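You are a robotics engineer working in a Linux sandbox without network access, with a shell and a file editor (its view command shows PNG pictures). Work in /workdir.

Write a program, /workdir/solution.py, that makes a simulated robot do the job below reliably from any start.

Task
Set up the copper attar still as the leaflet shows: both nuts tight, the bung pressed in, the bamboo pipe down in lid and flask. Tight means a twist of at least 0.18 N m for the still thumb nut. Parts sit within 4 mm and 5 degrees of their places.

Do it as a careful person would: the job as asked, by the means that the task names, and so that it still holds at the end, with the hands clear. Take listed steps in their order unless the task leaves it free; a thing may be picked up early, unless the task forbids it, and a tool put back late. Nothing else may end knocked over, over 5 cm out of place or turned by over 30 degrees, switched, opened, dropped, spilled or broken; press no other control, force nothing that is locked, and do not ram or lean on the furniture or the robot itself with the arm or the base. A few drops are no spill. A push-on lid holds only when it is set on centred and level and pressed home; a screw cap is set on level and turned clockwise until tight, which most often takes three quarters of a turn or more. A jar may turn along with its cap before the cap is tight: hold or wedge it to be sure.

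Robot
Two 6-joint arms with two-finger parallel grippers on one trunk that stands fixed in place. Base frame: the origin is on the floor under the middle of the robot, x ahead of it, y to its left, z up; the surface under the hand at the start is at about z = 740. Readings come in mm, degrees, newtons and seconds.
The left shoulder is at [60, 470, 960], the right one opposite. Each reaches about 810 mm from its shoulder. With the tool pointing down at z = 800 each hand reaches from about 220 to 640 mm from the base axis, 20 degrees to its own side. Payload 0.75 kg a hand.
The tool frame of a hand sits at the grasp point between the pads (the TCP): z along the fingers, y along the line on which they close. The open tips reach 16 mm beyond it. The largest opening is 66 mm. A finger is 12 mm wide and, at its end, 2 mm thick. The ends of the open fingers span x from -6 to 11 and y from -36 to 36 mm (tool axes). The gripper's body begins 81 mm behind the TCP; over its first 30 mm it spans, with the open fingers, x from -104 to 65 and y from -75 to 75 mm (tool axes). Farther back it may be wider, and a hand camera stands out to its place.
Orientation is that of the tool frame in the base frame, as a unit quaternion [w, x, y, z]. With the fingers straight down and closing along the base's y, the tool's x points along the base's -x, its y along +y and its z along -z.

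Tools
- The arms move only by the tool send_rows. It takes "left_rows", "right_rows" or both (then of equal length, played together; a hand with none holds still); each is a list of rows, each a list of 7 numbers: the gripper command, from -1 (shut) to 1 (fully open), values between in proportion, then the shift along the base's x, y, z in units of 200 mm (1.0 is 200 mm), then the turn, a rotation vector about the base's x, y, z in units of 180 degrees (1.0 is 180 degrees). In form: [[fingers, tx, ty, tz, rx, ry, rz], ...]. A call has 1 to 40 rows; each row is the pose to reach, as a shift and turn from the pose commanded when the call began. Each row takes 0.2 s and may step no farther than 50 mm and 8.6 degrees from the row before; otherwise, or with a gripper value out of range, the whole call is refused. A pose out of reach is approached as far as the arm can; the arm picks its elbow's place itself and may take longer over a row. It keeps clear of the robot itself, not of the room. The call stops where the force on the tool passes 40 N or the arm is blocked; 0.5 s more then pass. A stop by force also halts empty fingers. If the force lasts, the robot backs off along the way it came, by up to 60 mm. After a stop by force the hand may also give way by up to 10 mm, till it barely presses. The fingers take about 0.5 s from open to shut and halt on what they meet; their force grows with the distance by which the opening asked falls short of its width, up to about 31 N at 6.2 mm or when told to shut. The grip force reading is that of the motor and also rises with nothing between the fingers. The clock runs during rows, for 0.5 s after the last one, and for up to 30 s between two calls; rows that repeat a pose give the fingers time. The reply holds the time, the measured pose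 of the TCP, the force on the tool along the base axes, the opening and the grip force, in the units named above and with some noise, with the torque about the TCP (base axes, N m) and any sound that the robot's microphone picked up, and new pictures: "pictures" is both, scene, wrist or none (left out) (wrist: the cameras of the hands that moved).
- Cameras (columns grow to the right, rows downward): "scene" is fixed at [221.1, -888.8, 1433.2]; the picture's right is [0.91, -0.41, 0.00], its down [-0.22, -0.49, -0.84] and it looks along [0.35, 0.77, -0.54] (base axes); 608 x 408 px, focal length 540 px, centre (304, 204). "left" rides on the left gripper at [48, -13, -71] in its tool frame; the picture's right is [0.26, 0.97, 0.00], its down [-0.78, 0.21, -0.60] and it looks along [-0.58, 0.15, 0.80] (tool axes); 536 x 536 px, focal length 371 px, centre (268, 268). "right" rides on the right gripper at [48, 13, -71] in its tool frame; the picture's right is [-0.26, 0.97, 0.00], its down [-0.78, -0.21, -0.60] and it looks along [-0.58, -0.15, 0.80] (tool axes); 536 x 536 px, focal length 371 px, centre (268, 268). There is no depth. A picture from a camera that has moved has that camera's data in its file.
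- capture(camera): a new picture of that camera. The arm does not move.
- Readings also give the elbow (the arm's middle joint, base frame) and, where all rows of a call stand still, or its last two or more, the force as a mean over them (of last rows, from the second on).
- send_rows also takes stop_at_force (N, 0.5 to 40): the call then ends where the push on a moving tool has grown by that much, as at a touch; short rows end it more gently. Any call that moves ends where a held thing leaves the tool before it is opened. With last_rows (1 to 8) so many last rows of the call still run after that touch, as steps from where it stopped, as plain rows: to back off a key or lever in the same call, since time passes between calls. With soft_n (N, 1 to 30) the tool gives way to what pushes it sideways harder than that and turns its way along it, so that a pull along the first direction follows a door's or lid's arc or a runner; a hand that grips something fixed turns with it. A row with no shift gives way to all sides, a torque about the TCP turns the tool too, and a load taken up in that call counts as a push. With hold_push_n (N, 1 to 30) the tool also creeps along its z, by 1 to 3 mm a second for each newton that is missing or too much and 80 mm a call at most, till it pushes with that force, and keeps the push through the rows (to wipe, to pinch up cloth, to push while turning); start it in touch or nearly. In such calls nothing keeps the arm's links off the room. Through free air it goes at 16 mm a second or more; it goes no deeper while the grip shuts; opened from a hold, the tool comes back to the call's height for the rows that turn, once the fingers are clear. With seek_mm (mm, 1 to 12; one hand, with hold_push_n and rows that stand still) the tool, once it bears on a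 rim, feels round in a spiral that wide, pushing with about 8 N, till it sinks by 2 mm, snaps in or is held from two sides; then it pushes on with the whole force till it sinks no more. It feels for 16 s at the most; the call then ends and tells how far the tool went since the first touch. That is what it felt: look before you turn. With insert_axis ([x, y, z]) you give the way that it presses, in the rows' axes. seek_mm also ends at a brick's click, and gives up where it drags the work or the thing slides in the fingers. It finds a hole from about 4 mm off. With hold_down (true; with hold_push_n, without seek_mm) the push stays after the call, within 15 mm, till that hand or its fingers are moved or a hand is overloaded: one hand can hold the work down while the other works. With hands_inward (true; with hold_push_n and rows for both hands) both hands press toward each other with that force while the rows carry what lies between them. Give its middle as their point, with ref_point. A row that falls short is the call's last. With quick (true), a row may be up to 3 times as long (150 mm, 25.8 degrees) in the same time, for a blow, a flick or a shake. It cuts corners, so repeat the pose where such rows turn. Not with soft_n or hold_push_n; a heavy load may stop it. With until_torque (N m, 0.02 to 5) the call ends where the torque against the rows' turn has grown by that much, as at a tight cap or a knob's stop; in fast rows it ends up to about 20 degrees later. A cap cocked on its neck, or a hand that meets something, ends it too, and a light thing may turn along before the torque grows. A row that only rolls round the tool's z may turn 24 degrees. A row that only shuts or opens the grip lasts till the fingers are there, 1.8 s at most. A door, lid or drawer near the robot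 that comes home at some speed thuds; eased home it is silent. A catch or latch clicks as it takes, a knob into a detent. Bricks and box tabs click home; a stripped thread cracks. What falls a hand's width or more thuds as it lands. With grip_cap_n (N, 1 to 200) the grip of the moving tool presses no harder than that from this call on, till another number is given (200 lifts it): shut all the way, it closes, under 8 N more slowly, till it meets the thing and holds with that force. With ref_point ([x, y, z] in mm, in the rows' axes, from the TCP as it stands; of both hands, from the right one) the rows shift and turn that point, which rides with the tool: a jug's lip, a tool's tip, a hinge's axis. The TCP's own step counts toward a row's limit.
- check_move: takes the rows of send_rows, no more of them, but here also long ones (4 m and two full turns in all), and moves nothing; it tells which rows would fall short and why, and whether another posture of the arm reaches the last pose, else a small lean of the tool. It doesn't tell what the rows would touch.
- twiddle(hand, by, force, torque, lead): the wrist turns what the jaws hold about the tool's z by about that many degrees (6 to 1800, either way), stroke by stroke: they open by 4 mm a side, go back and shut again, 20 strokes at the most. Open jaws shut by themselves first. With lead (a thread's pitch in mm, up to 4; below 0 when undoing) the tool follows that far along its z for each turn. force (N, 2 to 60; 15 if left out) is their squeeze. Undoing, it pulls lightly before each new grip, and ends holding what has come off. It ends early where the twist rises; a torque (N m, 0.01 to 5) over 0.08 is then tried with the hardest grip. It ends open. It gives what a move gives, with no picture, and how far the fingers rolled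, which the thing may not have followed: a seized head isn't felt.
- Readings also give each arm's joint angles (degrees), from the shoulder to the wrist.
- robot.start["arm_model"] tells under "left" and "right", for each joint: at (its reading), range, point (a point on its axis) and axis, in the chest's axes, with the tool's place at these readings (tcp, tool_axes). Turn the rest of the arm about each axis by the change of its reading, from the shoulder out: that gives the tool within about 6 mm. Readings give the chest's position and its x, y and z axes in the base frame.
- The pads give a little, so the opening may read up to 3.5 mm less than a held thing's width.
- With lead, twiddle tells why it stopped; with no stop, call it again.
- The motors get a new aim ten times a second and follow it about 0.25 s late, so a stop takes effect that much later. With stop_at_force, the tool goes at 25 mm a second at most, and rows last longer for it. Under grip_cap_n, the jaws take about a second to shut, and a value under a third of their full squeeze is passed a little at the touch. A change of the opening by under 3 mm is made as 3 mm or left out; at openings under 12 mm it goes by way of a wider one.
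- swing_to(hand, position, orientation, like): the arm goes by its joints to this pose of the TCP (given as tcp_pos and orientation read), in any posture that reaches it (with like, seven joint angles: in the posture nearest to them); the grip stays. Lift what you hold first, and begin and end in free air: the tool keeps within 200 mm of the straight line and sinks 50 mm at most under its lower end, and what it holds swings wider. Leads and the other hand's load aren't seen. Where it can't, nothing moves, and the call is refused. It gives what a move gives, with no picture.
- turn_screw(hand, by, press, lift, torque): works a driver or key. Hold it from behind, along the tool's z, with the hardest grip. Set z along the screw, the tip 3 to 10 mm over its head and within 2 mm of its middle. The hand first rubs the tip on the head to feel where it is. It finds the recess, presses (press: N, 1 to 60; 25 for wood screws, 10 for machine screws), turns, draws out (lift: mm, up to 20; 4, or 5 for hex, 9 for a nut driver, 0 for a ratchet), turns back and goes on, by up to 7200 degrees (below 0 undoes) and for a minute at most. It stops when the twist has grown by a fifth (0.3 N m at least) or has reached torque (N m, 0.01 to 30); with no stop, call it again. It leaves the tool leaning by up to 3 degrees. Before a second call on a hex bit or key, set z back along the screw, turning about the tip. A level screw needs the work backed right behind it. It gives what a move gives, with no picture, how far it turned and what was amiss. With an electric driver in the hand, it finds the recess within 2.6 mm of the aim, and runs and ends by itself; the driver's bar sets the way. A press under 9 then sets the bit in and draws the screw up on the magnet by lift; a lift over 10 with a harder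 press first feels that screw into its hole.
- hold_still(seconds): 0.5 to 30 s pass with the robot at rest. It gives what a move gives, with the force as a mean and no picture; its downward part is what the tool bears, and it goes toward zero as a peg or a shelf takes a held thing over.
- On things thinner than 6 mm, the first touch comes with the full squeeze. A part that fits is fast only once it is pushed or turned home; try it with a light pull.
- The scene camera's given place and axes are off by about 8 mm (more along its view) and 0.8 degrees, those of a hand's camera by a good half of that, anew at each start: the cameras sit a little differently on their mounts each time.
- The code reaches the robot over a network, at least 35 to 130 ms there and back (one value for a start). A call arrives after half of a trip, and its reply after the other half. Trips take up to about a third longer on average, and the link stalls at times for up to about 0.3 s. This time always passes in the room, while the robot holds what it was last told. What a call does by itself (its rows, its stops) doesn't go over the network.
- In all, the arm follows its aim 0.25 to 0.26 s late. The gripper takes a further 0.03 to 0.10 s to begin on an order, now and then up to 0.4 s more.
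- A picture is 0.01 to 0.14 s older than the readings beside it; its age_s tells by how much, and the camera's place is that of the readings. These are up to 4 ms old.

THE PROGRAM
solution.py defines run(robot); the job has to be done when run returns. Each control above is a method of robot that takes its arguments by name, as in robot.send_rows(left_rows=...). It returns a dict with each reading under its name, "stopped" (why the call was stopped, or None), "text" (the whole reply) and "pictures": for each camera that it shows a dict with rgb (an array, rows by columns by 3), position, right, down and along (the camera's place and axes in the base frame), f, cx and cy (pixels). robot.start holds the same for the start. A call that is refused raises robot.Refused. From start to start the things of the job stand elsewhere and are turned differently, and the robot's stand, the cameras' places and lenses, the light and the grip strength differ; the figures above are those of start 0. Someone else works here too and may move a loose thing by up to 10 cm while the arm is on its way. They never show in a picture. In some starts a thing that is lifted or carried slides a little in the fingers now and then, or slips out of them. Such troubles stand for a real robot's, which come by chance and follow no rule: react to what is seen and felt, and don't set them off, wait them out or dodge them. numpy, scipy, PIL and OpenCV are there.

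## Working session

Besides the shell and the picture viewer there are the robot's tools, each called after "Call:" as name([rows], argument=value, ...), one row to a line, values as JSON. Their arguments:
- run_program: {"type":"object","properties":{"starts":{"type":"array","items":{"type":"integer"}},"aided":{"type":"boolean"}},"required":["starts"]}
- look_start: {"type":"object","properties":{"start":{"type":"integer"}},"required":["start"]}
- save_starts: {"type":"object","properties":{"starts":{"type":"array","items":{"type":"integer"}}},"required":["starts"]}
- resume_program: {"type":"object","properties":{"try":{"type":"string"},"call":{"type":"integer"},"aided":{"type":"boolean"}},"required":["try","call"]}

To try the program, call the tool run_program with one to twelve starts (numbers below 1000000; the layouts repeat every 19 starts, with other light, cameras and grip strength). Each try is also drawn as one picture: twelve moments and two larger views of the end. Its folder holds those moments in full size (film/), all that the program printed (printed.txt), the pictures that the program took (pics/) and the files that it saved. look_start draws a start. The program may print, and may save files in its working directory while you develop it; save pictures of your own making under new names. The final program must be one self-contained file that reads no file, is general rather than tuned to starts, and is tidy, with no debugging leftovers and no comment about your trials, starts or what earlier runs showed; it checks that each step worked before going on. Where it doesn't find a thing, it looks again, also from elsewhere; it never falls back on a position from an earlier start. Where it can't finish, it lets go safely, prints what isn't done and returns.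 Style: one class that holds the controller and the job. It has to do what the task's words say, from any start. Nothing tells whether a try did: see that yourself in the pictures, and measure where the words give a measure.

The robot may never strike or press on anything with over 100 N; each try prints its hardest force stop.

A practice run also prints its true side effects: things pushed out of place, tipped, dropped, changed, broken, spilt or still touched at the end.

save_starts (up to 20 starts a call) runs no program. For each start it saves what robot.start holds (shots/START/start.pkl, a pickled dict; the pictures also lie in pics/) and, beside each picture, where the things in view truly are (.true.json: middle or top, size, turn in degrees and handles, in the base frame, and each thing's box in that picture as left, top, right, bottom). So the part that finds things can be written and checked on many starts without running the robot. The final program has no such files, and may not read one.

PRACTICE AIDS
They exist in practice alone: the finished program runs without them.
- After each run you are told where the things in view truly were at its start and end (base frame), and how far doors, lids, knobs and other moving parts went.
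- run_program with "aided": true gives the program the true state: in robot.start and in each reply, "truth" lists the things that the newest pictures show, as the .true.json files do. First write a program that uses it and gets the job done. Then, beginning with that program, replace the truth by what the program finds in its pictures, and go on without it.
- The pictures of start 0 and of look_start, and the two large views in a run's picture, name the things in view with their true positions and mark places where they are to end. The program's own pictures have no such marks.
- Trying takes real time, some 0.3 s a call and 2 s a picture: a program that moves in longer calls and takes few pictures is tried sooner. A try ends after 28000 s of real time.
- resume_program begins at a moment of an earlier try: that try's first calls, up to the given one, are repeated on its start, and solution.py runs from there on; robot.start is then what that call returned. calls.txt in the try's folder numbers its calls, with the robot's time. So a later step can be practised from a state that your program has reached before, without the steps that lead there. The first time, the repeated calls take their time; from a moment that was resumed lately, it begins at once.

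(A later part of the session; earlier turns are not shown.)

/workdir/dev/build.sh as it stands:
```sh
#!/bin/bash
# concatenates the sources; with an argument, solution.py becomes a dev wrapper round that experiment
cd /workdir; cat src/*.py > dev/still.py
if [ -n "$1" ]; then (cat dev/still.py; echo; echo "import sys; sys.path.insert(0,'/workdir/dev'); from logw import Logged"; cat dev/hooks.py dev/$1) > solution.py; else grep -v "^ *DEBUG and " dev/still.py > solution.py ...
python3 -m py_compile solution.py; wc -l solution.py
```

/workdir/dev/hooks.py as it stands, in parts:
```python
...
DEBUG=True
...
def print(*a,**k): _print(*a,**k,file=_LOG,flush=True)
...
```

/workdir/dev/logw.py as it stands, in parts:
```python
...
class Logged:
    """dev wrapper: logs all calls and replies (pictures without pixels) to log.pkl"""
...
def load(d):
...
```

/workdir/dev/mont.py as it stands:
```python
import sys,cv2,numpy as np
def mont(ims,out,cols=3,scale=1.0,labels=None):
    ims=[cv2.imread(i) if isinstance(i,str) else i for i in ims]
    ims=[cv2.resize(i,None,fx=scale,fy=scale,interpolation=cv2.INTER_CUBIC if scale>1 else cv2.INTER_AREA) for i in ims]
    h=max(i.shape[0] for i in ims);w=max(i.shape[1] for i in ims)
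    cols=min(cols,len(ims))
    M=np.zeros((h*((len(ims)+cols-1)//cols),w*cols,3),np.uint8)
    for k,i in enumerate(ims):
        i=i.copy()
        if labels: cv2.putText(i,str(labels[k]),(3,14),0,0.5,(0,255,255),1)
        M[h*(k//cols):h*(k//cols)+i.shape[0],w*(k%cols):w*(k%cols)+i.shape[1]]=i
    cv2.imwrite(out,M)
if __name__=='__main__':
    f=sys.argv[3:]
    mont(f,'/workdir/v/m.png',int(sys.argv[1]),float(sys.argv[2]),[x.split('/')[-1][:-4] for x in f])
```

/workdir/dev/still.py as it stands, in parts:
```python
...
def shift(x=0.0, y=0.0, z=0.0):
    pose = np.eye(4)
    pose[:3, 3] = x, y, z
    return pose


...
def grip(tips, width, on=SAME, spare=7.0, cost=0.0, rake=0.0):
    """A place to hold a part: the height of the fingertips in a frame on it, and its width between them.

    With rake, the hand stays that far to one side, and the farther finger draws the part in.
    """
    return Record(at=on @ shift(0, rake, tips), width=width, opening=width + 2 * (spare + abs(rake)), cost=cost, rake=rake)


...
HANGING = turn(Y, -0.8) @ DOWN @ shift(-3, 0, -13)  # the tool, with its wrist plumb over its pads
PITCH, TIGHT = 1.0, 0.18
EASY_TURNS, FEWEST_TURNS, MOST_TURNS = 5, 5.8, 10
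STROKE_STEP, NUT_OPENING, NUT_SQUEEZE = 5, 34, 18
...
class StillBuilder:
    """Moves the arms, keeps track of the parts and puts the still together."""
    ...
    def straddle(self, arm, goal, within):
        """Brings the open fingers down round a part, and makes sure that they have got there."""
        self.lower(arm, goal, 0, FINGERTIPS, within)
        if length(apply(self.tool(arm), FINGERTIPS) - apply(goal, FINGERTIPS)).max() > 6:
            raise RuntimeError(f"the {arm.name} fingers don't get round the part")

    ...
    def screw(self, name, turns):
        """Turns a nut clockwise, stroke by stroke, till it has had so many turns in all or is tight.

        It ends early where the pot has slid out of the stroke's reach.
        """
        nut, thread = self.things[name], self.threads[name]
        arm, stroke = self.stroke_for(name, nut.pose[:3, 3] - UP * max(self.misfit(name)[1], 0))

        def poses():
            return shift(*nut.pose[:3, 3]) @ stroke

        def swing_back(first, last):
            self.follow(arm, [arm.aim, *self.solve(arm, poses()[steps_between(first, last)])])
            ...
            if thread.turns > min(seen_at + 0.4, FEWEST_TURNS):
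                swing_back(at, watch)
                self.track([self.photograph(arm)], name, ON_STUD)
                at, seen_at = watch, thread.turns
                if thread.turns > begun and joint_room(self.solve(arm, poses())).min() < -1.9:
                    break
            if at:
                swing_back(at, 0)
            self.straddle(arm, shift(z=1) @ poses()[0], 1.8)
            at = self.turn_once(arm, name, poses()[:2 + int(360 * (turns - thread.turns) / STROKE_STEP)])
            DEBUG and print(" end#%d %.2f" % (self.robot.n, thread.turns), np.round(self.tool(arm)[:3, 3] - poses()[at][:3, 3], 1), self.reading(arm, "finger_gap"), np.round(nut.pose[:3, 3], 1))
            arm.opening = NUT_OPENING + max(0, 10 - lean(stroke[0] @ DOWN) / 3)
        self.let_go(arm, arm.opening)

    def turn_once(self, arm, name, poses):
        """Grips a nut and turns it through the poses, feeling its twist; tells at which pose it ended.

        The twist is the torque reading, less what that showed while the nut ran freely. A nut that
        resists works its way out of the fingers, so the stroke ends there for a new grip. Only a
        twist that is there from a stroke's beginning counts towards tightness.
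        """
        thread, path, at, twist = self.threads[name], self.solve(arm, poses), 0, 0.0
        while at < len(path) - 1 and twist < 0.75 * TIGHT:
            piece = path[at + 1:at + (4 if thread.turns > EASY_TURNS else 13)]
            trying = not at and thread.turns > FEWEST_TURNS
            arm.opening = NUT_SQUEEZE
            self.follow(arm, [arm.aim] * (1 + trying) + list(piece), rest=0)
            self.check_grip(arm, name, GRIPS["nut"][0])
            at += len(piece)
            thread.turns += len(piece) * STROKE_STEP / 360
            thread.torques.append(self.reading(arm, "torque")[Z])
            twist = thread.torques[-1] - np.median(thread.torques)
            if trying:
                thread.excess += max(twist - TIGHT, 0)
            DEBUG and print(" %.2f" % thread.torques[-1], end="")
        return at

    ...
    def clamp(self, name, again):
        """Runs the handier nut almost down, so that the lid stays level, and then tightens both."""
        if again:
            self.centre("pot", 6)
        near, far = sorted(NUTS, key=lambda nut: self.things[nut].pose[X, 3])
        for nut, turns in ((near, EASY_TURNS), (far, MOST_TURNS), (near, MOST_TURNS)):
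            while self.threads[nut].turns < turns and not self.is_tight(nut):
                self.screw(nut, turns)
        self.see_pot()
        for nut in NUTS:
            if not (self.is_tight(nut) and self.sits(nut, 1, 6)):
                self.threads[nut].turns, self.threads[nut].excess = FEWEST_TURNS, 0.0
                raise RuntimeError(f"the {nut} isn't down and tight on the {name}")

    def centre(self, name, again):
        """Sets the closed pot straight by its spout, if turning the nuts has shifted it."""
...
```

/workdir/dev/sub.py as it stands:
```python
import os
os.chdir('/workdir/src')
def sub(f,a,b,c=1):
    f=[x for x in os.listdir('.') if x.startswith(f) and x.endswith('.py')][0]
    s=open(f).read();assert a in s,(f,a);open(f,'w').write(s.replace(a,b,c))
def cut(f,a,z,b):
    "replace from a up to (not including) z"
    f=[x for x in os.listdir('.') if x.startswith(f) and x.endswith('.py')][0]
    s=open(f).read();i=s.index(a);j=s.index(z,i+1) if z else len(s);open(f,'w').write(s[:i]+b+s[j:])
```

```bash
cd /workdir; cat src/g_class_see.py
```

```text
    # ------------------------------------------------------------ seeing

    def photograph(self, arm):
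        picture = self.robot.capture(camera=arm.name)["pictures"][arm.name]
        if arm.mount is None:
            arm.mount = arm.nominal = inverse(self.read_pose(arm)) @ camera_pose(picture)
        joints = joint_angles(arm.side, camera_pose(picture) @ inverse(arm.nominal))
        view = Record(arm=arm, joints=joints, gap=self.reading(arm, "finger_gap"), rgb=picture["rgb"],
                      lens=np.array([picture["f"], picture["cx"] - 0.5, picture["cy"] - 0.5]),
                      blinds=self.limbs(self.other(arm)), distances={})
        if arm.grey is not None:
            self.develop(view)
        return view

    @staticmethod
    def develop(view):
        """Adds what the searches work on; the colour flags are 0 where the fingers hide the scene."""
        view.image = cv2.GaussianBlur(16 * np.sqrt(view.rgb.astype(np.float32)), (0, 0), 0.7)
        view.flags = colour_flags(view.rgb, view.arm.grey) * ~finger_mask(view.arm.mount, view)

    def camera(self, view):
        return self.tool(view.arm, view.joints) @ view.arm.mount

    def calibrate_camera(self, arm):
        """Finds how the camera sits on the hand, from the fingers against the wall."""
        fits = []
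        for place in FACING_WALL:
            self.travel(arm, reach_pose(arm.side, *place))
            views = []
            for opening in (20, 43, 66):
                self.set_fingers(arm, opening)
                views.append(self.photograph(arm))
            fits.append(fit_mount(views, arm.mount))
            if fits[-1][1] > 0.85:
                break
        arm.mount = max(fits, key=lambda fit: fit[1])[0]
        arm.lens, arm.window = views[-1].lens, np.uint8(~finger_mask(arm.mount, views[-1]))

    def survey(self, arm, aside=0):
        """Pictures of the arm's half of the table, from many sides."""
        views = []
        for swing, *place in SURVEY:
            pose = reach_pose(arm.side, swing + aside, *place)[None]
            if self.hand_clearance(arm, self.free_room(), pose, self.solve(arm, pose))[0] == MARGINS[-1]:
                arm.opening = 66
                self.travel(arm, pose[0])
                views.append(self.photograph(arm))
        return views

    def edges_in(self, view, name, border=-4):
        """The points of a thing's outline that a picture should show, a few pixels apart."""
        thing, camera = self.things[name], self.camera(view)
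        eye, turned_by = camera[:3, 3], thing.pose[:3, :3].T
        points, tangents, outward, colours, rim = outline(thing.shape, apply(inverse(thing.pose), eye))
        points = apply(thing.pose, points)
        local = apply(inverse(camera), points)
        pixels, scale = project(view.lens, local), view.lens[0] / np.maximum(local[:, Z], 1)
        use = (local[:, Z] > 20) & (abs(pixels - view.lens[1:]) < view.lens[1:] + border).all(axis=1)
        use = np.flatnonzero(use & (np.arange(len(use)) * 0.618 % 1 < scale * EDGE_STEP / 2.5))
        if border < 0 and len(use):
            use = use[sample(view.flags, pixels[use, None])[:, 0] > 0]
        for other in (*self.things.values(), *view.blinds):
            to_eye = eye - points[use]
            use = use[first_hit(other, points[use], unit(to_eye)) > length(to_eye)]
        normals = edge_normals(view.lens, local[use], tangents[use] @ turned_by @ camera[:3, :3])
        inward = -(normals * local[use, :2]).sum(axis=1) / local[use, Z]
        slopes = np.c_[normals, inward] @ camera[:3, :3].T * scale[use, None]
        sign = np.where((slopes * (outward[use] @ turned_by)).sum(axis=1) < 0, -1, 1)[:, None]
        return Record(points=points[use], pixels=pixels[use], normals=normals * sign, slopes=slopes * sign,
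                      colours=colours[use], rim=rim[use], scale=scale[use], count=len(use))

    def match(self, view, name, reach):
        """How far the picture's edges lie from a thing's outline, and the weight of each finding."""
        seen = self.edges_in(view, name, reach if reach > 10 else -4)
        if seen.count < 8:
            return seen, np.zeros(seen.count), np.zeros(seen.count)
        if reach > 10:
            moved, score = best_shift(view.flags, seen, reach)
            return seen, seen.normals @ moved, np.full(seen.count, max(score - 0.2, 0) / seen.count)
        offsets, found = find_edges(view.image, seen.pixels, seen.normals, reach, 5, view.flags, seen.colours)
        return seen, offsets, found * np.where(seen.rim, 1, 0.5) / (2 + 0.5 * seen.scale ** 2)

    def agreement(self, views, *names):
        """The share of the things' outlines that the pictures show where they should be."""
        agreeing, total = 0, 5
        for view, name in itertools.product(views, names):
            seen, offsets, weights = self.match(view, name, 4)
            worth = np.where(seen.rim, 1, 0.3)
            agreeing += worth[(weights > 0) & (abs(offsets) < 0.8 + 0.5 * seen.scale)].sum()
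            total += worth.sum()
        return agreeing / total

    def group(self, names, spread, frame=None):
        """Things that a fit moves as one, by about this spread along and round the frame's axes."""
        first = self.things[names[0]]
        if frame is None:
            frame = shift(*apply(first.pose, first.shape.middle))
            spread = spread * (1, 1, 1, 1, 1, first.shape.period > 0 or lean(first.pose) > 15)
        return Record(names=names, spread=np.array(spread, float), frame=frame)

    def fit(self, views, groups, reaches, calibrate=False):
        """Moves groups of things, and if asked the arms' errors, till outlines lie on the pictures' edges."""
        spread = np.concatenate([ARM_ERROR_SPREAD * calibrate] * 2 + [group.spread for group in groups])
        state = np.zeros(len(spread))
        state[:36] = np.concatenate([arm.error / ARM_ERROR_SPREAD for arm in self.arms])
        for reach in reaches:
            rows = []
            for view, (k, group) in itertools.product(views, enumerate(groups)):
                arm, first = view.arm, 18 * (view.arm.side < 0)
                screws = np.vstack([joint_screws(arm.side, view.joints + arm.error[:6]),
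                                    frame_screws(shift(*shoulder(arm.side))),
                                    frame_screws(self.tool(arm, view.joints))])
                for name in group.names:
                    seen, offsets, weights = self.match(view, name, reach)
                    pull = np.c_[seen.slopes, np.cross(seen.points, seen.slopes)]
                    slopes = np.zeros((seen.count, len(spread)))
                    slopes[:, first:first + 18] = -pull @ screws.T
                    slopes[:, 36 + 6 * k:42 + 6 * k] = pull @ frame_screws(group.frame).T
                    rows.append((slopes * spread, offsets, weights))
            step = robust_step(*map(np.concatenate, zip(*rows)), state, max(0.6, reach / 5))
            state += step
            step *= spread
            for arm, change in zip(self.arms, step[:36].reshape(2, 18)):
                arm.error = arm.error + change
                arm.foot, arm.tip = about(shoulder(arm.side), motion(arm.error[6:12])), motion(arm.error[12:])
            for group, change in zip(groups, step[36:].reshape(-1, 6)):
                moved = group.frame @ motion(change) @ inverse(group.frame)
                group.frame = moved @ group.frame
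                for name in group.names:
                    self.things[name].pose = moved @ self.things[name].pose

    def strays(self, view, name, poses, limit):
        """For each of many poses, how far a thing's outline strays from the picture's edges."""
        seen = self.edges_in(view, name)
        if seen.count < 8:
            return 0
        use = np.arange(0, seen.count, 1 + seen.count // 160)
        own = apply(inverse(self.things[name].pose), seen.points[use])
        pixels = project(view.lens, carried(inverse(self.camera(view)) @ poses, own))
        column, row = np.clip(pixels + 0.5, 0, len(view.rgb) - 1).astype(int).transpose(2, 0, 1)
        facing = np.round(np.arctan2(*seen.normals[use].T[::-1]) * 8 / np.pi).astype(int) % 8
        apart = np.zeros(row.shape)
        for colours in set(seen.colours[use]):
            if colours not in view.distances:
                view.distances[colours] = edge_distances(view, colours)
            those = seen.colours[use] == colours
            apart[:, those] = view.distances[colours][facing[those], row[:, those], column[:, those]]
        costs = np.where(sample(view.flags, pixels) > 0, np.minimum(apart / (1.5 + limit * seen.scale[use]), 1), 0.7)
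        return costs @ np.where(seen.rim[use], 1, 0.5)

    def hunt(self, views, group):
        """Searches widely round a group's pose, in ever narrower rounds of random trials."""
        chance, kept = np.random.default_rng(0), np.zeros((30, 6))
        starts = {name: self.things[name].pose for name in group.names}
        for width in 0.65 ** np.arange(8):
            trials = np.vstack([kept, np.repeat(kept, 80, axis=0) + chance.normal(size=(2400, 6)) * width])
            moves = np.tile(SAME, (len(trials), 1, 1))
            moves[:, :3, 3] = trials[:, :3] * group.spread[:3]
            moves[:, :3, :3] = Rotation.from_rotvec(trials[:, 3:] * group.spread[3:], degrees=True).as_matrix()
            moves = group.frame @ moves @ inverse(group.frame)
            costs = length(trials) + sum(self.strays(view, name, moves @ starts[name], 6 * width)
                                         for view in views for name in starts)
            kept = trials[np.argsort(costs)[:30]]
            for name, start in starts.items():
                self.things[name].pose = moves[costs.argmin()] @ start

    def refit(self, views, names, spread, frame=None):
        """Fits things that have probably stayed put, but may have moved as one; tells how well they then show."""
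        def place(poses):
            for name, pose in zip(names, poses):
                self.things[name].pose = pose

        starts, results = [self.things[name].pose for name in names], []
        for freedom in (0.1, 1, 3):
            place(starts)
            if freedom >= 1:
                self.hunt(views, self.group(names, spread * freedom, frame))
            self.fit(views, [self.group(names, spread * 0.15, frame)], (4, 3, 3))
            results.append((self.agreement(views, *names) - 0.03 * min(freedom, 2),
                            [self.things[name].pose for name in names]))
            score, poses = max(results, key=lambda result: result[0])
            if freedom >= 1 and score > SURE - 0.1:
                break
        DEBUG and print("  " + names[0], [round(float(r[0]), 2) for r in results], end="")
        place(poses)
        return score

    def suppose(self, name, pose):
        self.things[name] = Record(shape=shape_of(name), pose=pose)

    def likely_poses(self, views, name, attitudes, count):
        """Where on the table the pictures' colours fit a thing's ground plan, in any of the attitudes."""
        shape, layers = shape_of(name), {}
        cameras = [inverse(self.camera(view)) for view in views]
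        yaws = turn(Z, np.arange(0, shape.period or 1, 5))
        poses = [yaw @ attitude for attitude in attitudes for yaw in yaws]
        best, which = np.zeros(VOTE_CELLS, np.float32), np.zeros(VOTE_CELLS, int)
        for k, pose in enumerate(poses):
            score = np.zeros(VOTE_CELLS, np.float32)
            marks = plan_marks(shape, pose)
            for colour, height, inside, outside in marks:
                if (colour, height) not in layers:
                    layers[colour, height] = colour_layer(views, cameras, colour, TABLE + height)
                for (i, j), add in ((inside, np.add), (outside, np.subtract)):
                    add(score, layers[colour, height][i:i + VOTE_CELLS[0], j:j + VOTE_CELLS[1]], out=score)
            score /= len(marks)
            which[score > best] = k
            best = np.maximum(best, score)
        peaks = np.argwhere((best == cv2.dilate(best, np.ones((9, 9), np.uint8))) & (best > 0.06))
        peaks = sorted(peaks, key=lambda peak: -best[tuple(peak)])[:count]
        return [shift(*VOTE_CORNER + VOTE_CELL * peak, TABLE) @ poses[which[tuple(peak)]] for peak in peaks]

    def find_landmark(self, views, name):
        """A rough place for a large thing, from pictures whose cameras may be degrees off."""
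        guesses = []
        for view in views[::2]:
            guesses += [pose for pose in self.likely_poses([view], name, [SAME], 1)
                        if all(length(difference(pose, guess)) > 40 for guess in guesses)]

        def support(pose):
            self.suppose(name, pose)
            scores = (best_shift(view.flags, self.edges_in(view, name, 50), 50)[1] for view in views)
            return 0 if self.overlaps(name, 0.5) else sum(score ** 2 for score in scores)

        if guesses:
            self.suppose(name, max(guesses, key=support))

    def overlaps(self, name, share):
        """Whether a thing's middle is nearer to another's than this share of their sizes."""
        thing = self.things[name]
        return any(length((apply(other.pose, other.shape.middle) - apply(thing.pose, thing.shape.middle))[:2])
                   < share * 2 * min(other.shape.radius, thing.shape.radius)
                   for other in self.things.values() if other is not thing)

    def calibrate_arms(self, views):
        """Finds the joints' true zeros, as those with which all pictures agree on the landmarks."""
        for arm in self.arms:
            own = [view for view in views if view.arm is arm]
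            table = [(x, y, TABLE) for x in range(260, 640, 12) for y in range(-560, 561, 12)]
            greys = np.vstack([sample(view.rgb * ~finger_mask(arm.mount, view)[..., None],
                                      project(view.lens, apply(inverse(self.camera(view)), table))[None])[0]
                               for view in own])
            arm.grey = table_grey(greys[greys.min(axis=1) > 0])
            for view in own:
                self.develop(view)
        for name in LANDMARKS:
            self.find_landmark(views, name)
        self.fit(views, [self.group([name], SLIDING) for name in self.things], (60, 30, 14, 8, 5), calibrate=True)

    def unrest(self, name):
        """How far a part would hang in the air, or stick in what is under it."""
        cloud = apply(self.things[name].pose, shape_of(name).points)
        feet = cloud[cloud[:, Z] <= np.percentile(cloud[:, Z], 40)]
        gaps = np.min([feet[:, Z] - TABLE] + [first_hit(thing, feet + 9 * UP, np.broadcast_to(PLUMB, feet.shape)) - 9
                                              for other, thing in self.things.items() if other != name], axis=0)
        return max(gaps.min(), -np.percentile(gaps, 15))

    def credibility(self, views, name):
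        """Less than 1 where a loose part would rest on nothing, lack its colour, or be the other nut."""
        if name not in SEATS or name in (*self.built, "pipe") or self.near_seat(name):
            return 1.0
        knobs = [apply(self.things[nut].pose, KNOB) for nut in NUTS if nut in self.things]
        if name in NUTS and len(knobs) == 2 and length(knobs[0] - knobs[1]) < 10:
            return 0.0
        tinted = [True]
        for view in views:
            seen = self.edges_in(view, name)
            if seen.count:
                tinted += list(sample(view.flags, (seen.pixels - 2 * seen.normals)[None])[0] & seen.colours > 0)
        DEBUG and vars(self).update(last_cred=(round(float(self.unrest(name)), 1), round(float(np.mean(tinted)), 2)))
        return np.interp(self.unrest(name), (2.5, 7), (1, 0.5)) * np.interp(np.mean(tinted), (0.15, 0.35), (0.5, 1))

    def best_pose(self, views, name, guesses, spread, reaches, enough=1.0):
        """Fits a thing from each guess and keeps the best; tells how well that agrees with the pictures."""
        best, best_pose = 0.0, None
        for guess in guesses:
            self.suppose(name, guess)
            before, score = -1.0, 0.25
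            while score > before + 0.05:
                self.fit(views, [self.group([name], spread)], reaches)
                before, score = score, self.agreement(views, name)
                if score > SURE:
                    break
            score *= self.credibility(views, name)
            if best_pose is None or score > best:
                best, best_pose = score, self.things[name].pose
            if best > enough:
                break
        if best_pose is not None:
            self.suppose(name, best_pose)
        return best

    def best_views(self, views, name):
        return sorted(views, key=lambda view: -self.edges_in(view, name).count)[:4]

    def lying_poses(self, views, name, spots):
        """The ways in which a part may lie close to any of these poses, the likeliest first, going by edges."""
        shape, found = shape_of(name), []
        steps = np.linspace(-0.7, 0.7, 17) * shape.radius
        shifts = np.array([shift(x, y) for x in steps for y in steps])
        for spot in spots:
            self.suppose(name, spot)
            showing = self.best_views(views, name)
            place = shift(*apply(spot, shape.middle)[:2], apply(spot, shape.points)[:, Z].min())
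            for yaw, attitude in itertools.product(range(0, shape.period or 1, 10), tipped_attitudes(shape)):
                self.suppose(name, place @ turn(Z, yaw) @ attitude)
                poses = shifts @ self.things[name].pose
                costs = sum(self.strays(view, name, poses, shape.radius / 10) for view in showing) + np.zeros(len(poses))
                found.append((costs.min() - np.median(costs), poses[costs.argmin()]))
        return [pose for _, pose in sorted(found, key=lambda pair: pair[0])]

    def find_attitude(self, views, name):
        """Tries a nut that may have tipped over every way up, where it lies."""
        thing, views = self.things[name], self.best_views(views, name)
        tips = [SAME, turn(Y, 180)] + [turn(Z, yaw) @ turn(Y, tilt) for tilt in (47, 95) for yaw in range(0, 360, 45)]
        for _ in range(2):
            knob = apply(self.things[name].pose, KNOB)
            guesses = [shift(*knob) @ tip @ shift(*-KNOB) for tip in tips]
            score = self.best_pose(views, name, guesses, TUMBLING, (12, 7, 5, 3))
            if length(apply(self.things[name].pose, KNOB) - knob) < 3:
                break
        if lean(self.things[name].pose) > 15:
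            return score
        middle = apply(self.things[name].pose, thing.shape.middle)
        return self.best_pose(views, name, [shift(*middle - thing.shape.middle)], SLIDING + PERCHED, (4, 3))

    def find(self, views, name, fallen=False):
        """Searches the pictures for a thing anywhere on the table; tells whether it was found."""
        self.things.pop(name, None)
        heights, shape, results = self.free_room()[0], shape_of(name), [(0.0, SAME)]

        def has_room(pose):
            cloud = apply(pose, shape.points)
            return (self.outlying[map_cells(cloud)].min() < 80 and cloud[:, Z].min() > TABLE - 8
                    and (cloud[:, Z] < heights[map_cells(cloud)] - 5).mean() < 0.3)

        def places(attitudes, count):
            return list(filter(has_room, self.likely_poses(views, name, attitudes, 200)))[:count]

        def attempt(guesses, spread, reaches):
            for guess in guesses:
                score = self.best_pose(views, name, [guess], spread, reaches)
                if name in NUTS and score > 0.2:
                    score = self.find_attitude(views, name)
                results.append((score * (1 if has_room(self.things[name].pose) else 0.6), self.things[name].pose))
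                if results[-1][0] > SURE:
                    return True
            return False

        flips = turn(Z, [0, 180] if shape.period == 360 else [0])
        standing = places([shift(z=z) for z in STANDS_AT.get(name, (0,))], 4 if name in NUTS else 8)
        upright = [pose @ flip for pose in standing for flip in flips]
        if not attempt(upright, SLIDING + PERCHED * (name in NUTS), (8, 4)) and fallen:
            spots = [spot for height in (0, PLATE)
                     for spot in places([shift(z=height) @ pose for pose in (SAME, *tipped_attitudes(shape))], 4)]
            # Tilted steel mirrors the table, so that its colour doesn't tell where it is.
            anywhere = [shift(x, y, TABLE) for x in range(190, 830, 70) for y in range(-665, 666, 70)] * (name == "sieve")
            lying = filter(has_room, self.lying_poses(views, name, [*spots, *filter(has_room, anywhere)]))
            attempt([*itertools.islice(lying, 12), *spots], TUMBLING, (10, 7, 4))
        score, pose = max(results, key=lambda result: result[0])
        self.suppose(name, pose @ about(shape.middle, DOWN) if name == "ring" and lean(pose) > 90 else pose)
        if score < SEEN:
            del self.things[name]
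        return score >= SEEN

    def viewpoints(self, arm, name, taken, elevation, farther):
        """Tool poses from which the arm can look at a thing, and how much each would show."""
        thing = self.things[name]
        middle = apply(thing.pose, thing.shape.middle)
        ahead = middle - shoulder(arm.side)
        facing = shift(*middle) @ turn(Z, np.degrees(np.arctan2(ahead[Y], ahead[X])))
        poses = np.array([facing @ turn(X, roll) @ turn(Y, -tilt) @ turn(Z, yaw) @ DOWN
                          @ shift(*-apply(arm.mount, np.multiply(sight, distance + farther + thing.shape.radius)))
                          for roll in (-20, 0, 20) for tilt in (-20, 0, 15, 30, 45)
                          for yaw in (-150, -100, -60, -30, 0, 30, 60, 100, 150)
                          for distance in (120, 170, 260) for sight in (UP, (0, -0.28, 0.96))])
        joints = self.solve(arm, poses)
        poses, joints = poses[joint_room(joints) > 0], joints[joint_room(joints) > 0]
        if not len(poses):
            return []
        eyes = (poses @ arm.mount)[:, :3, 3]
        points = apply(thing.pose, thing.shape.points[::1 + len(thing.shape.points) // 60])
        rays = unit(eyes[:, None] - points).reshape(-1, 3)
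        shown = sample(arm.window, project(arm.lens, carried(inverse(poses @ arm.mount), points))).ravel() > 0
        for other in (*self.things.values(), *self.limbs(self.other(arm))):
            if other is not thing:
                shown &= np.isinf(first_hit(other, np.tile(points, (len(eyes), 1)), rays))
        directions = unit(eyes - middle)
        worth = shown.reshape(len(eyes), len(points)).mean(axis=1) - length(eyes - middle) / 700
        worth -= abs(directions[:, Z] - np.sin(np.radians(elevation))) + abs(joints - arm.aim).max(axis=1) / 1000
        for view in taken:
            worth -= 0.5 * np.maximum(0, 1 - length(directions - unit(self.camera(view)[:3, 3] - middle)) / 0.9)
        maps = self.free_room(beside=self.other(arm) if self.other(arm).held else None)
        clear = self.hand_clearance(arm, maps, poses, joints) == MARGINS[-1]
        return [(value, arm, pose) for value, pose in zip(worth[clear], poses[clear])]

    def look_at(self, name, views, count=1, elevation=55, farther=0):
        """Adds close pictures of a thing's place, each from a new side."""
        for _ in range(count):
            choices = [choice for arm in self.arms if not arm.held
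                       for choice in self.viewpoints(arm, name, views, elevation, farther)]
            if choices:
                _, arm, pose = max(choices, key=lambda choice: choice[0] - 0.1 * choice[1].parked)
                arm.opening = 66
                self.travel(arm, pose)
                views = views + [self.photograph(arm)]
        return views

    def take_stock(self):
        """Calibrates cameras and arms, and finds everything on the table."""
        views = []
        for arm in self.arms:
            self.swing(arm, self.solve(arm, reach_pose(arm.side, *PARKED)))
        for arm in reversed(self.arms):
            self.calibrate_camera(arm)
            views += self.survey(arm)
        self.calibrate_arms(views)
        self.things = {}
        for name in [name for name in SHAPES if name != "nut"]:
            self.find(views, name)
        self.fit(views, [self.group([name], SLIDING) for name in self.things], (6, 4, 3), calibrate=True)
        for name in NUTS:
            self.find(views, name)
        missing = [name for name in ("stove", *SEATS) if name not in self.things]
        if missing:
            views += [view for arm in self.arms for view in self.survey(arm, 14)]
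            for name in missing:
                self.find(views, name, fallen=name in SEATS)
        if "stove" not in self.things:
            raise RuntimeError("the stove isn't to be seen")
        self.outlying = distance_from([thing for name, thing in self.things.items() if name != "leaflet"])

    def look_closely(self, name):
        """Checks a thing's pose from two sides; tells whether it is there."""
        views = self.look_at(name, [], 2, 40)
        if name in NUTS and not self.near_seat(name):
            return self.find_attitude(views, name) > SEEN + 0.1
        return self.refit(views, [name], IN_SEAT) * self.credibility(views, name) > SEEN + 0.1

    def locate(self, name):
        """Finds a part again: where it was last, then round about, then on the whole table."""
        if name in self.things:
            if self.look_closely(name):
                return
            if self.find(self.look_at(name, [], 3, 70, 150), name, fallen=True) and self.look_closely(name):
                return
        self.searches += 1
        views = [view for arm in self.arms for view in self.survey(arm, 17 * self.searches % 29 - 10)]
        if not (self.find(views, name, fallen=True) and self.look_closely(name)):
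            self.things.pop(name, None)
            raise RuntimeError(f"the {name} isn't to be seen")
```

```bash
cd /workdir/dev; cat off.py | head -40; cat > q124.py <<'E'
from off import *
L=load('/workdir/runs/055_start124')
for e in L:
    if e[0] in (632,633,634,635,636,733,734,735,956,957,958,959,960,961,1007,1008,1009,1010,1011,1012,1013):
        r=e[3]
        print(e[0],e[1],{k:(len(v) if isinstance(v,list) else v) for k,v in e[2].items()}, r.get('left_tcp_pos'),r.get('left_finger_gap'),r.get('left_finger_force'),r.get('left_torque'),r.get('left_wrist_force'),r.get('stopped'))
        if e[0] in (633,635): print(np.round(e[2]['left_rows'],4))
E
python3 q124.py
```

```text
"""offline helpers: rebuild a StillBuilder and its views from a log"""
import sys,time,pickle,os,glob
from still import *
import still;still.DEBUG=True
from logw import load
from mont import mont
NAMES={'clay stove':'stove','spirit burner':'burner','still pot':'pot','steam sieve':'sieve','petal basket':'basket','sealing ring':'ring','still lid':'lid','cooling tub':'tub','receiver flask':'flask','bamboo pipe':'pipe','still thumb nut':'nut','cork bung':'bung','nut holder':'holder','pipe holder':'rack','leaflet':'leaflet'}
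def things_of(r):
    t=r.get('truth') or [];return t['things'] if isinstance(t,dict) else t
def survey_of(d,n=20):
    L=load(d);b=StillBuilder(Record(start=L[0][3]));views=[];wall={'left':[],'right':[]};tr={}
    for _,name,kw,r in L:
        for x in things_of(r):
            if x['name'] in NAMES: tr[NAMES[x['name']],tuple(np.round(np.array(x['centre'])/5))]=x
        if name=='capture':
            b.robot=Record(capture=lambda **k:r);arm=b.arms[kw['camera']=='right'];v=b.photograph(arm)
            (wall[arm.name] if lean(b.tool(arm))<133 and b.tool(arm)[2,3]>1060 else views).append(v)
            if len(views)==n: break
        elif 'left_tcp_pos' in r: b.reply=r
    for arm in b.arms: arm.mount,q=fit_mount(wall[arm.name][:3],arm.mount);arm.q=q
    return b,views,[(k[0],x) for k,x in tr.items()]
def err(b,name,tr):
    t=b.things[name];m=apply(t.pose,[0,0,t.shape.middle[2]]);c=[x for k,x in tr if k==name.split()[0]]
    if not c: return name+'?'
    x=min(c,key=lambda x:length(m-x['centre']));p=t.shape.period
    return '%s(%.1f,%.1f%s)'%(name,*(m-x['centre'])[:2],',%.1f'%((heading(t.pose)-x['yaw']+p/2)%p-p/2) if p else ',z%.1f,t%d/%d'%(m[2]-x['centre'][2],lean(t.pose),x['tilt']) if 'nut' in name or lean(t.pose)>3 else '')
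def draw(b,v,sc=1.5,names=None):
    im=cv2.resize(v.rgb[...,::-1],None,fx=sc,fy=sc,interpolation=cv2.INTER_CUBIC)
    for n in names or b.things:
        s,o,w=b.match(v,n,4)
        for (x,y),ok,rim in zip((s.pixels+.5)*sc-.5,(w>0)&(abs(o)<.8+.5*s.scale),s.rim): cv2.circle(im,(int(x*8),int(y*8)),6,((0,255,0) if rim else (255,255,0)) if ok else (255,0,255),-1,16,3)
    return im
def closeups(items,name,per=4,size=440,dots=True,also=()):
    "items: (b,view); the nearest well-seen views of a part, from different sides"
    c=[]
    for b,v in items:
        for n in b.things:
            if n.split()[0]!=name: continue
            t=b.things[n];C=b.camera(v);P=apply(inverse(C)@t.pose,t.shape.points);uv=project(v.lens,P);ok=sample(v.flags,uv[:,None])[:,0]>0;e=apply(inverse(t.pose),C[:3,3])-t.shape.middle
            if not t.shape.period: e=np.array([length(e[:2]),0,e[2]])
632 send_rows {'left_rows': 9} [605.6, 36.9, 928.8] 34.2 0.0 [-0.03, 0.06, -0.1] [-5.6, 6.1, 0.3] None
633 send_rows {'left_rows': 7} [607.8, 41.4, 928.0] 24.8 31.1 [0.06, -0.15, 0.12] [-14.4, 10.2, -4.3] None
[[-0.4545  0.      0.      0.      0.     -0.      0.    ]
 [-0.4545  0.0146  0.0166  0.0886 -0.0025 -0.0059 -0.0303]
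 [-0.4545  0.0189  0.0219  0.085  -0.0006 -0.0057 -0.0581]
 [-0.4545  0.0201  0.0235  0.0818  0.0012 -0.0055 -0.0863]
 [-0.4545  0.0214  0.0252  0.0789  0.003  -0.0053 -0.1144]
 [-0.4545  0.0228  0.0269  0.0764  0.0047 -0.0051 -0.1424]
 [-0.4545  0.0262  0.027   0.0483  0.0073 -0.0026 -0.1704]]
634 send_rows {'left_rows': 9} [604.9, 36.0, 929.3] 33.8 0.1 [-0.07, -0.01, -0.1] [-10.8, 11.5, -1.7] None
635 send_rows {'left_rows': 7} [606.1, 35.0, 935.2] 18.7 0.6 [-0.04, -0.06, -0.05] [-4.3, 4.6, -0.6] stopped in row 4 (left hand): the held thing left the tool; the commanded pose is now the measured one
[[-0.4545  0.      0.      0.      0.     -0.      0.    ]
 [-0.4545  0.0146  0.0166  0.0886 -0.0025 -0.0059 -0.0303]
 [-0.4545  0.0189  0.0219  0.085  -0.0006 -0.0057 -0.0581]
 [-0.4545  0.0201  0.0235  0.0818  0.0012 -0.0055 -0.0863]
 [-0.4545  0.0214  0.0252  0.0789  0.003  -0.0053 -0.1144]
 [-0.4545  0.0228  0.0269  0.0764  0.0047 -0.0051 -0.1424]
 [-0.4545  0.0262  0.027   0.0483  0.0073 -0.0026 -0.1704]]
636 send_rows {'left_rows': 3} [606.5, 35.7, 936.9] 23.0 0.1 [0.02, -0.08, -0.06] [-9.1, 9.4, -1.8] None
733 send_rows {'left_rows': 6} [611.0, 44.5, 924.6] 24.8 31.6 [0.28, -0.16, 0.05] [-16.1, 10.9, 0.9] None
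734 send_rows {'left_rows': 8} [609.0, 39.8, 926.1] 33.8 0.3 [0.05, 0.09, -0.04] [-7.7, 6.3, -0.1] None
735 send_rows {'left_rows': 6} [614.6, 45.3, 932.1] 18.4 1.1 [-0.02, 0.05, -0.05] [0.2, -0.8, -0.1] stopped in row 4 (left hand): the held thing left the tool; the commanded pose is now the measured one
956 send_rows {'left_rows': 5} [610.7, 35.7, 921.8] 25.9 26.6 [0.22, 0.13, 0.27] [10.9, -11.0, -0.5] None
957 send_rows {'left_rows': 4} [613.4, 37.7, 923.0] 33.8 0.0 [0.07, 0.08, 0.07] [13.6, -11.3, -0.6] None
958 capture {'camera': 'left'} None None None None None None
959 send_rows {'left_rows': 7} [609.6, 35.3, 923.6] 33.8 0.0 [0.03, 0.02, -0.07] [-9.7, 9.3, -0.1] None
960 send_rows {'left_rows': 5} [610.1, 36.2, 922.3] 25.6 32.4 [0.27, 0.1, 0.14] [11.4, -11.2, -1.0] None
961 send_rows {'left_rows': 4} [608.4, 32.4, 928.5] 18.0 0.8 [-0.01, 0.13, -0.05] [0.2, -0.2, 0.0] stopped in row 4 (left hand): the held thing left the tool; the commanded pose is now the measured one
1007 send_rows {'left_rows': 3} [615.0, 38.4, 921.7] 25.6 30.4 [0.02, -0.08, 0.28] [-4.0, 1.8, -1.6] None
1008 send_rows {'left_rows': 3} [614.8, 38.1, 922.0] 33.5 0.0 [-0.08, -0.04, 0.08] [-4.7, 4.3, -2.7] None
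1009 capture {'camera': 'left'} None None None None None None
1010 send_rows {'left_rows': 8} [611.8, 35.3, 923.4] 33.5 0.1 [-0.09, -0.06, -0.1] [-9.2, 9.4, -0.2] None
1011 send_rows {'left_rows': 5} [609.9, 32.4, 924.4] 24.8 32.0 [0.22, 0.19, 0.07] [9.6, -10.1, 1.1] None
1012 send_rows {'left_rows': 3} [617.3, 40.4, 933.9] 18.4 0.0 [-0.06, 0.0, -0.07] [-1.5, 1.6, -0.8] stopped in row 3 (left hand): the held thing left the tool; the commanded pose is now the measured one
1013 send_rows {'left_rows': 3} [616.7, 40.0, 933.7] 22.3 0.1 [0.0, -0.11, 0.05] [-5.1, 3.4, -1.4] None
```

View /workdir/runs/055_start124/film.png

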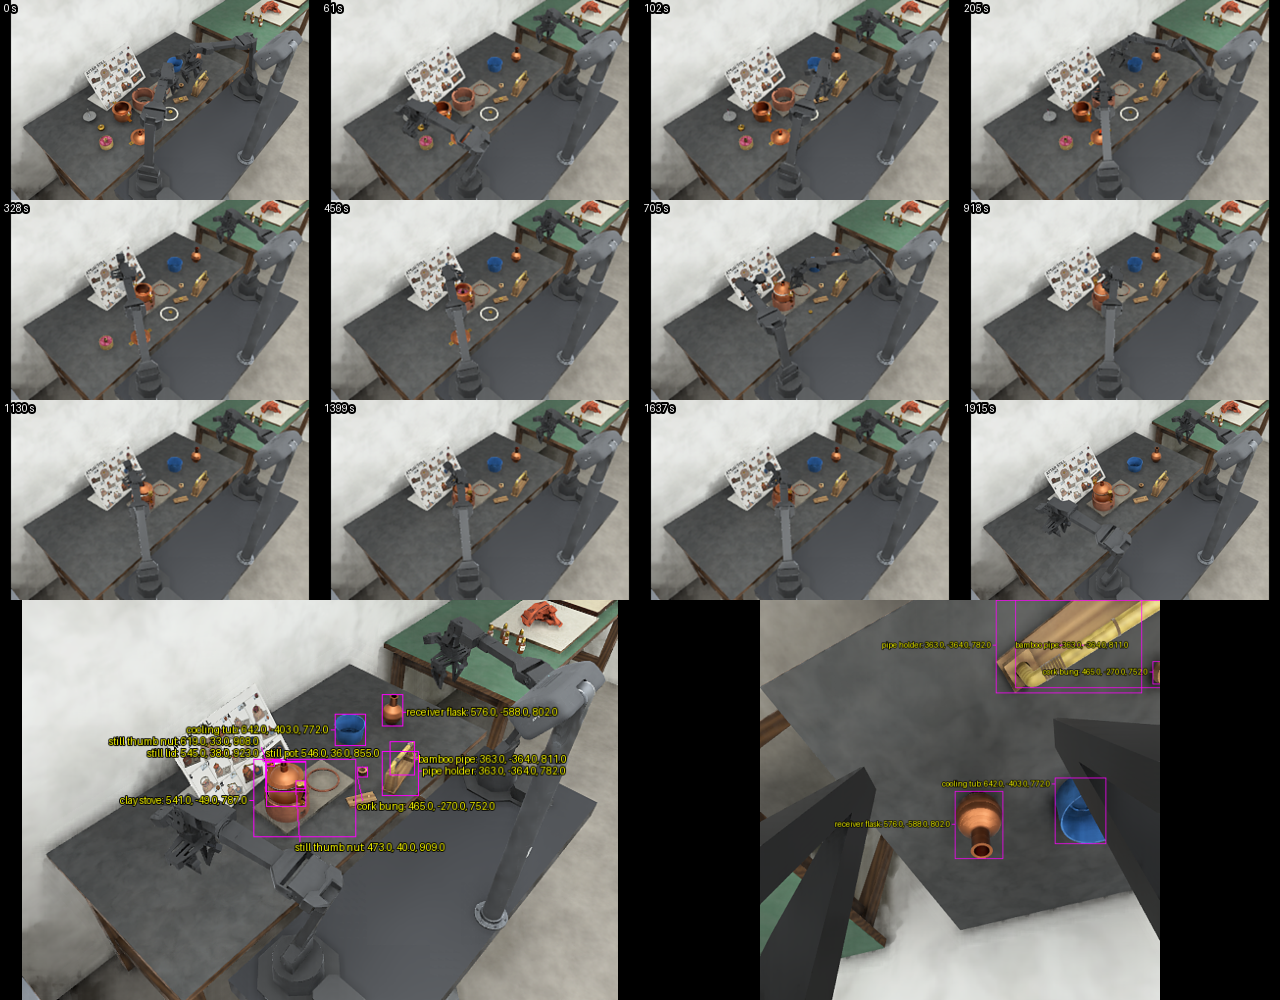

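```bash
cd /workdir; cat dev/tq.sh; for n in 050 051 052 053 055; do bash dev/tq.sh $n; done 2>&1 | cut -c1-330
```

```text
for d in /workdir/runs/$1_*; do echo -n "${d##*start}: "; awk '/== saved clamp_lid/{p=1} /== saved centr/{p=0} p' $d/dev.txt | python3 -c "
import sys,re,statistics as st
prev=None;o=[];A={}
for l in sys.stdin:
    m=re.search(r'\|([^|]*) end#(\d+) ([\d.]+) \[(.*?)\] ([\d.]+) \[(.*?)\]',l)
    if m:
        t=[float(x) for x in m[1].split() if re.fullmatch(r'-?[\d.]+',x)];n=float(m[3]);x=float(m[6].split()[0])
        k=min(A,key=lambda a:abs(a-x),default=None);k=x if k is None or abs(k-x)>50 else k
        A.setdefault(k,[]).extend(t);b=st.median(A[k])
        if t and (max(t)>b+0.09 or min(t)<0):
            if prev!=k: o.append('[x%.0f b%.2f]'%(k,b));prev=k
            o.append('%.2f:%s'%(n,','.join('%d'%round(100*(a-b)) for a in t[-3:])))
    if 'Setback' in l: o.append('SETBACK')
print(' '.join(o))
"; done
57: [x620 b0.12] 6.31:11,16 6.35:21 6.46:3,3,14 6.61:30 [x477 b0.12] 5.97:3,3,16 6.01:15 6.06:23 6.10:19 6.14:23
65: 
67: 
69: [x544 b0.14] 6.19:10,14 6.24:25 6.28:28 [x398 b0.13] 5.99:7,6,19 6.03:17 6.07:25 6.11:18 6.15:20 6.19:21
71: [x577 b0.12] 6.17:2,6,17 6.21:17 6.25:24 6.29:23 [x437 b0.13] 6.03:6,5,15 6.07:17 6.15:6,18 6.19:32
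72: 
75: SETBACK [x676 b0.10] 5.61:0,12 5.94:-1,12 6.11:9,25 6.19:-6,27 6.24:15 6.28:18 6.44:10,11 6.53:12,4 6.61:8,12 6.69:6,34 SETBACK 6.82:-12,32 6.90:-6,20 6.99:3,18 7.07:6,28 7.11:18 7.15:19 7.19:27 7.24:17 7.28:21 [x538 b0.12] 5.67:10,9,7 6.00:5,4,17 6.04:20 6.08:16 6.17:9,19 6.21:24 6.25:21
86: SETBACK [x613 b0.09] 3.79:-10 6.04:7,16 6.08:28 6.13:21 SETBACK [x472 b0.12] 5.97:8,8,15 6.01:16 6.06:32
94: [x677 b0.11] 6.17:13,8 6.21:24 6.25:22 6.29:21 [x536 b0.13] 5.94:7,10,15 6.03:12,25 6.07:33
0: 
14: 
5: 
100: [x650 b0.13] 6.13:7,10,17 6.17:26 6.21:22 [x508 b0.13] 5.99:0,4,14 6.03:19 6.07:20 6.15:11,28 6.19:31
103: [x578 b0.10] 6.47:1,5,15 6.56:-4,18 SETBACK 6.68:25 6.72:33 [x436 b0.12] 5.99:11,10,16 6.03:20 6.07:20 6.11:16 6.19:12,33 6.24:30
106: SETBACK [x508 b0.10] 5.86:0,10,16 5.90:27 5.94:20 [x369 b0.11] 6.01:1,6,16 6.06:17 6.10:14 6.18:2,24 6.22:36
108: [x542 b0.12] 6.24:4,7,15 6.28:27 6.32:24 [x397 b0.12] 5.97:3,12,17 6.06:4,26 6.10:32
110: [x613 b0.12] 6.19:-2,17 6.24:14 6.28:21 6.32:19 6.36:20 6.40:21 6.44:19 6.49:21 [x469 b0.11] 6.03:9,5,15 6.07:26 6.11:14 6.19:6,33 6.24:28
72: [x614 b0.12] 6.22:5,13,19 6.26:14 6.35:12,28 6.43:4,23 6.51:11,30 6.63:12,11,27 6.67:20 6.71:28 [x473 b0.12] 5.93:7,9,15 5.97:15 6.06:-3,20 6.10:35
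96: [x621 b0.11] 6.13:0,-3,14 6.17:26 6.21:30 [x483 b0.11] 5.94:-3,9,14 5.99:20 6.03:24 6.07:27
97: [x488 b0.09] 6.07:2,3,16 6.11:30 [x347 b0.10] 6.03:8,12,26 6.07:15 6.11:23 6.15:30
99: [x571 b0.11] 6.11:4,6,15 6.15:26 6.19:25 [x431 b0.11] 6.01:13,12,18 6.06:35
100: SETBACK SETBACK [x645 b0.12] 5.90:24 5.94:14 5.99:22 6.03:22 [x507 b0.12] 6.11:5,12,24 6.15:23 6.19:26
110: [x619 b0.12] 6.17:12,37 6.21:33 [x472 b0.11] 6.03:10,13,24 6.07:34
111: [x546 b0.12] 6.13:3,6,22 6.17:25 6.21:21 6.25:22 [x406 b0.13] 6.03:11,13,16 6.07:16 6.15:10,29 6.19:42
112: [x500 b0.13] 6.18:15 6.26:12,26 6.35:9,15 6.39:19 6.43:21 6.47:30 [x359 b0.12] 5.90:4,9,14 5.99:9,20 6.03:25 6.07:21 6.11:23
113: [x676 b0.11] 6.08:-2,14 6.13:22 6.17:16 6.21:14 SETBACK 6.33:5,13 6.42:11,8 6.46:25 SETBACK [x536 b0.12] 5.79:3,6,11 5.96:7,12,21 6.00:16 6.04:36
114: [x628 b0.11] 6.42:9,11,18 6.46:18 6.54:10,20 6.63:10,22 SETBACK 6.75:27 6.79:36 [x480 b0.14] 5.99:13,10,18 6.07:12,23 6.11:33 SETBACK 5.84:27 5.88:19 5.93:23 5.97:17 6.01:26 SETBACK 5.84:15 5.88:25 5.93:14 5.97:23 SETBACK
117: 
120: [x540 b0.10] 6.14:5,12,17 6.18:23 6.22:22 SETBACK 6.35:28 [x395 b0.11] 5.94:5,3,15 6.03:12,21 6.11:13,29 6.15:14 6.24:12,37 6.28:20 6.32:24 6.36:23
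72: 
114: [x627 b0.11] 4.03:-12 6.11:3,3,14 6.15:15 6.19:29 [x480 b0.12] 6.07:5,11,18 6.15:11,28 6.19:36
117: [x605 b0.12] 6.58:0,18 6.63:32 [x456 b0.13] 5.99:6,12,17 6.03:20 6.07:35
121: 
122: 
123: [x543 b0.11] 5.94:1,3,15 5.99:18 6.03:14 6.11:1,14 6.15:17 6.19:21 6.24:22 6.28:34 [x404 b0.12] 5.99:5,9,14 6.03:16 6.07:29
124: SETBACK [x612 b0.09] 2.53:-10 SETBACK SETBACK 3.94:-17 6.03:7,17 6.07:18 SETBACK 6.18:7,26 6.25:2,22 6.32:4,26 6.39:5,19 SETBACK
125: [x513 b0.10] 6.07:-1,3,22 6.11:23 6.15:28 [x369 b0.09] 5.99:10,7,19 6.03:23 6.11:4,23 6.15:37
126: 
128: [x583 b0.12] 6.19:2,8,14 6.24:18 6.28:21 6.32:21 6.36:29 [x440 b0.12] 6.03:1,9,20 6.07:21 6.11:18 6.19:11,37 6.24:24 6.28:30
```

```bash
cd /workdir/dev; cat > ed.py <<'E'
from sub import *
sub('h','''        It ends early where the pot has slid out of the stroke's reach.
''','''        Once it has got on, it ends early where the fingers slip off or the pot slides out of their reach.
''')
sub('h','''            self.straddle(arm, shift(z=1) @ poses()[0], 1.8)
            at = self.turn_once(arm, name, poses()[:2 + int(360 * (turns - thread.turns) / STROKE_STEP)])
''','''            try:
                self.straddle(arm, shift(z=1) @ poses()[0], 1.8)
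                at = self.turn_once(arm, name, poses()[:2 + int(360 * (turns - thread.turns) / STROKE_STEP)])
            except RuntimeError:
                DEBUG and print(" SLIP", self.robot.n)
                if thread.turns == begun:
                    raise
                break
''')
sub('h','''        resists works its way out of the fingers, so the stroke ends there for a new grip. Only a
        twist that is there from a stroke's beginning counts towards tightness.
''','''        resists works its way out of the fingers, so the stroke ends there for a new grip. A twist
        that sets in only in mid-stroke may be the hand rubbing, and counts only after ample turns.
''')
sub('h',"trying = not at and thread.turns > FEWEST_TURNS","trying = thread.turns > (AMPLE_TURNS if at else FEWEST_TURNS)")
sub('e','''PITCH, TIGHT = 1.0, 0.18
EASY_TURNS, FEWEST_TURNS, MOST_TURNS = 5, 5.8, 10''','''TIGHT = 0.18
EASY_TURNS, FEWEST_TURNS, AMPLE_TURNS, MOST_TURNS = 5, 5.8, 6.9, 10''')
sub('i','self.centre("pot", 6)','self.centre("pot", 12 / again)')
E
python3 ed.py; grep -n PITCH ../src/*.py; cat > x_all.py <<'E'
def run(robot):
    b=StillBuilder(Logged(robot));b.run()
E
cd ..; bash dev/build.sh x_all.py; awk '/saved press_bung/{f=1} f' runs/055_start128/dev.txt | cut -c1-400; cat runs/055_start128/printed.txt | tail -5
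```

```text
2190 solution.py
== saved press_bung call 1402 t=2382 cpu 215
 plan bung right cost 3.9 tilt 19 w 34 at (530,-91,873) lean 1 
  confirm#1404 0.88 25.9/1.2 11.9/1.0 6.5/0.5 5.0/0.7 2.7/0.8 | -0.3/0.9!2 -0.2/2.8!6 |   press 5 [-1.  -0.7 -0.5] [ 2.51  3.44 10.02] 23.6
   press 8 [-1.  -0.8 -0.7] [ 3.8   4.11 13.24] 23.6
   press 12 [-2.  -1.2 -1.3] [ 3.74  3.96 15.67] 23.6
  SOUND#1415 snap
   press 15 [-2.4 -1.6 -1.7] [-0.55 -1.   16.45] 23.6
   press 18 [-3.5 -2.3 -1.5] [-1.88 -2.2  19.45] 23.6
  flask [0.93, 0.91]  bung [0.94, 0.91]  misfit 0.4 z0.6 t0.9
  inspect#1424 0.94 True

== saved line__flask call 1424 t=2415 cpu 217
  stove [0.91, 0.89]  lid [0.91, 0.89]  tub [0.76, 0.74]  flask [0.86, 0.84]  span [-83.5   2.5] [91.3  0.3] [92.3  1.5]
  misfit 1.2 z0.4 t0.0

== saved insta_pipe call 1432 t=2433 cpu 222
  misfit 398.8 z-125.7 t0.7
 plan pipe right cost 9.2 tilt 32 w 16 at (332,-374,752) lean 0 
  confirm#1434 0.84 32.7/0.9 16.6/0.9 10.5/1.0 7.3/0.7 5.4/0.6 |  confirm#1440 0.84 2.3/0.3 1.0/0.4 0.1/0.8 |  gap 14.6
  lid [0.94, 0.92]  bung [0.81, 0.79]  pipe [0.69, 0.76]  hold#1453 (1.6,0.3,0.1,-1.5,-0.9,-0.5)
 34.8/2.3 33.2/2.2 28.3/0.9 |  lid [0.94, 0.9]  bung [0.84, 0.8]  pipe [0.81, 0.77]  hold#1458 (1.5,0.3,-0.0,-1.6,-0.9,-0.4)
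 22.5/0.9 23.1/1.9 26.5/1.4 27.3/1.5 23.0/1.0 22.8/0.7 | 16.9/1.2 8.2/1.0 4.1/1.4 3.0/0.8 3.0/0.4 -0.6/1.2 |  lid [0.94, 0.91]  bung [0.9, 0.85]  pipe [0.82, 0.74]  hold#1472 (1.4,0.2,-0.1,-1.6,-0.8,-0.4)
  misfit 1.0 z-0.6 t0.0
  lid [0.95, 0.92]  bung [0.9, 0.88]  pipe [0.67, 0.79]  misfit 2.4 z-5.7 t3.2
  inspect#1481 0.82 True
The still is set up.
```

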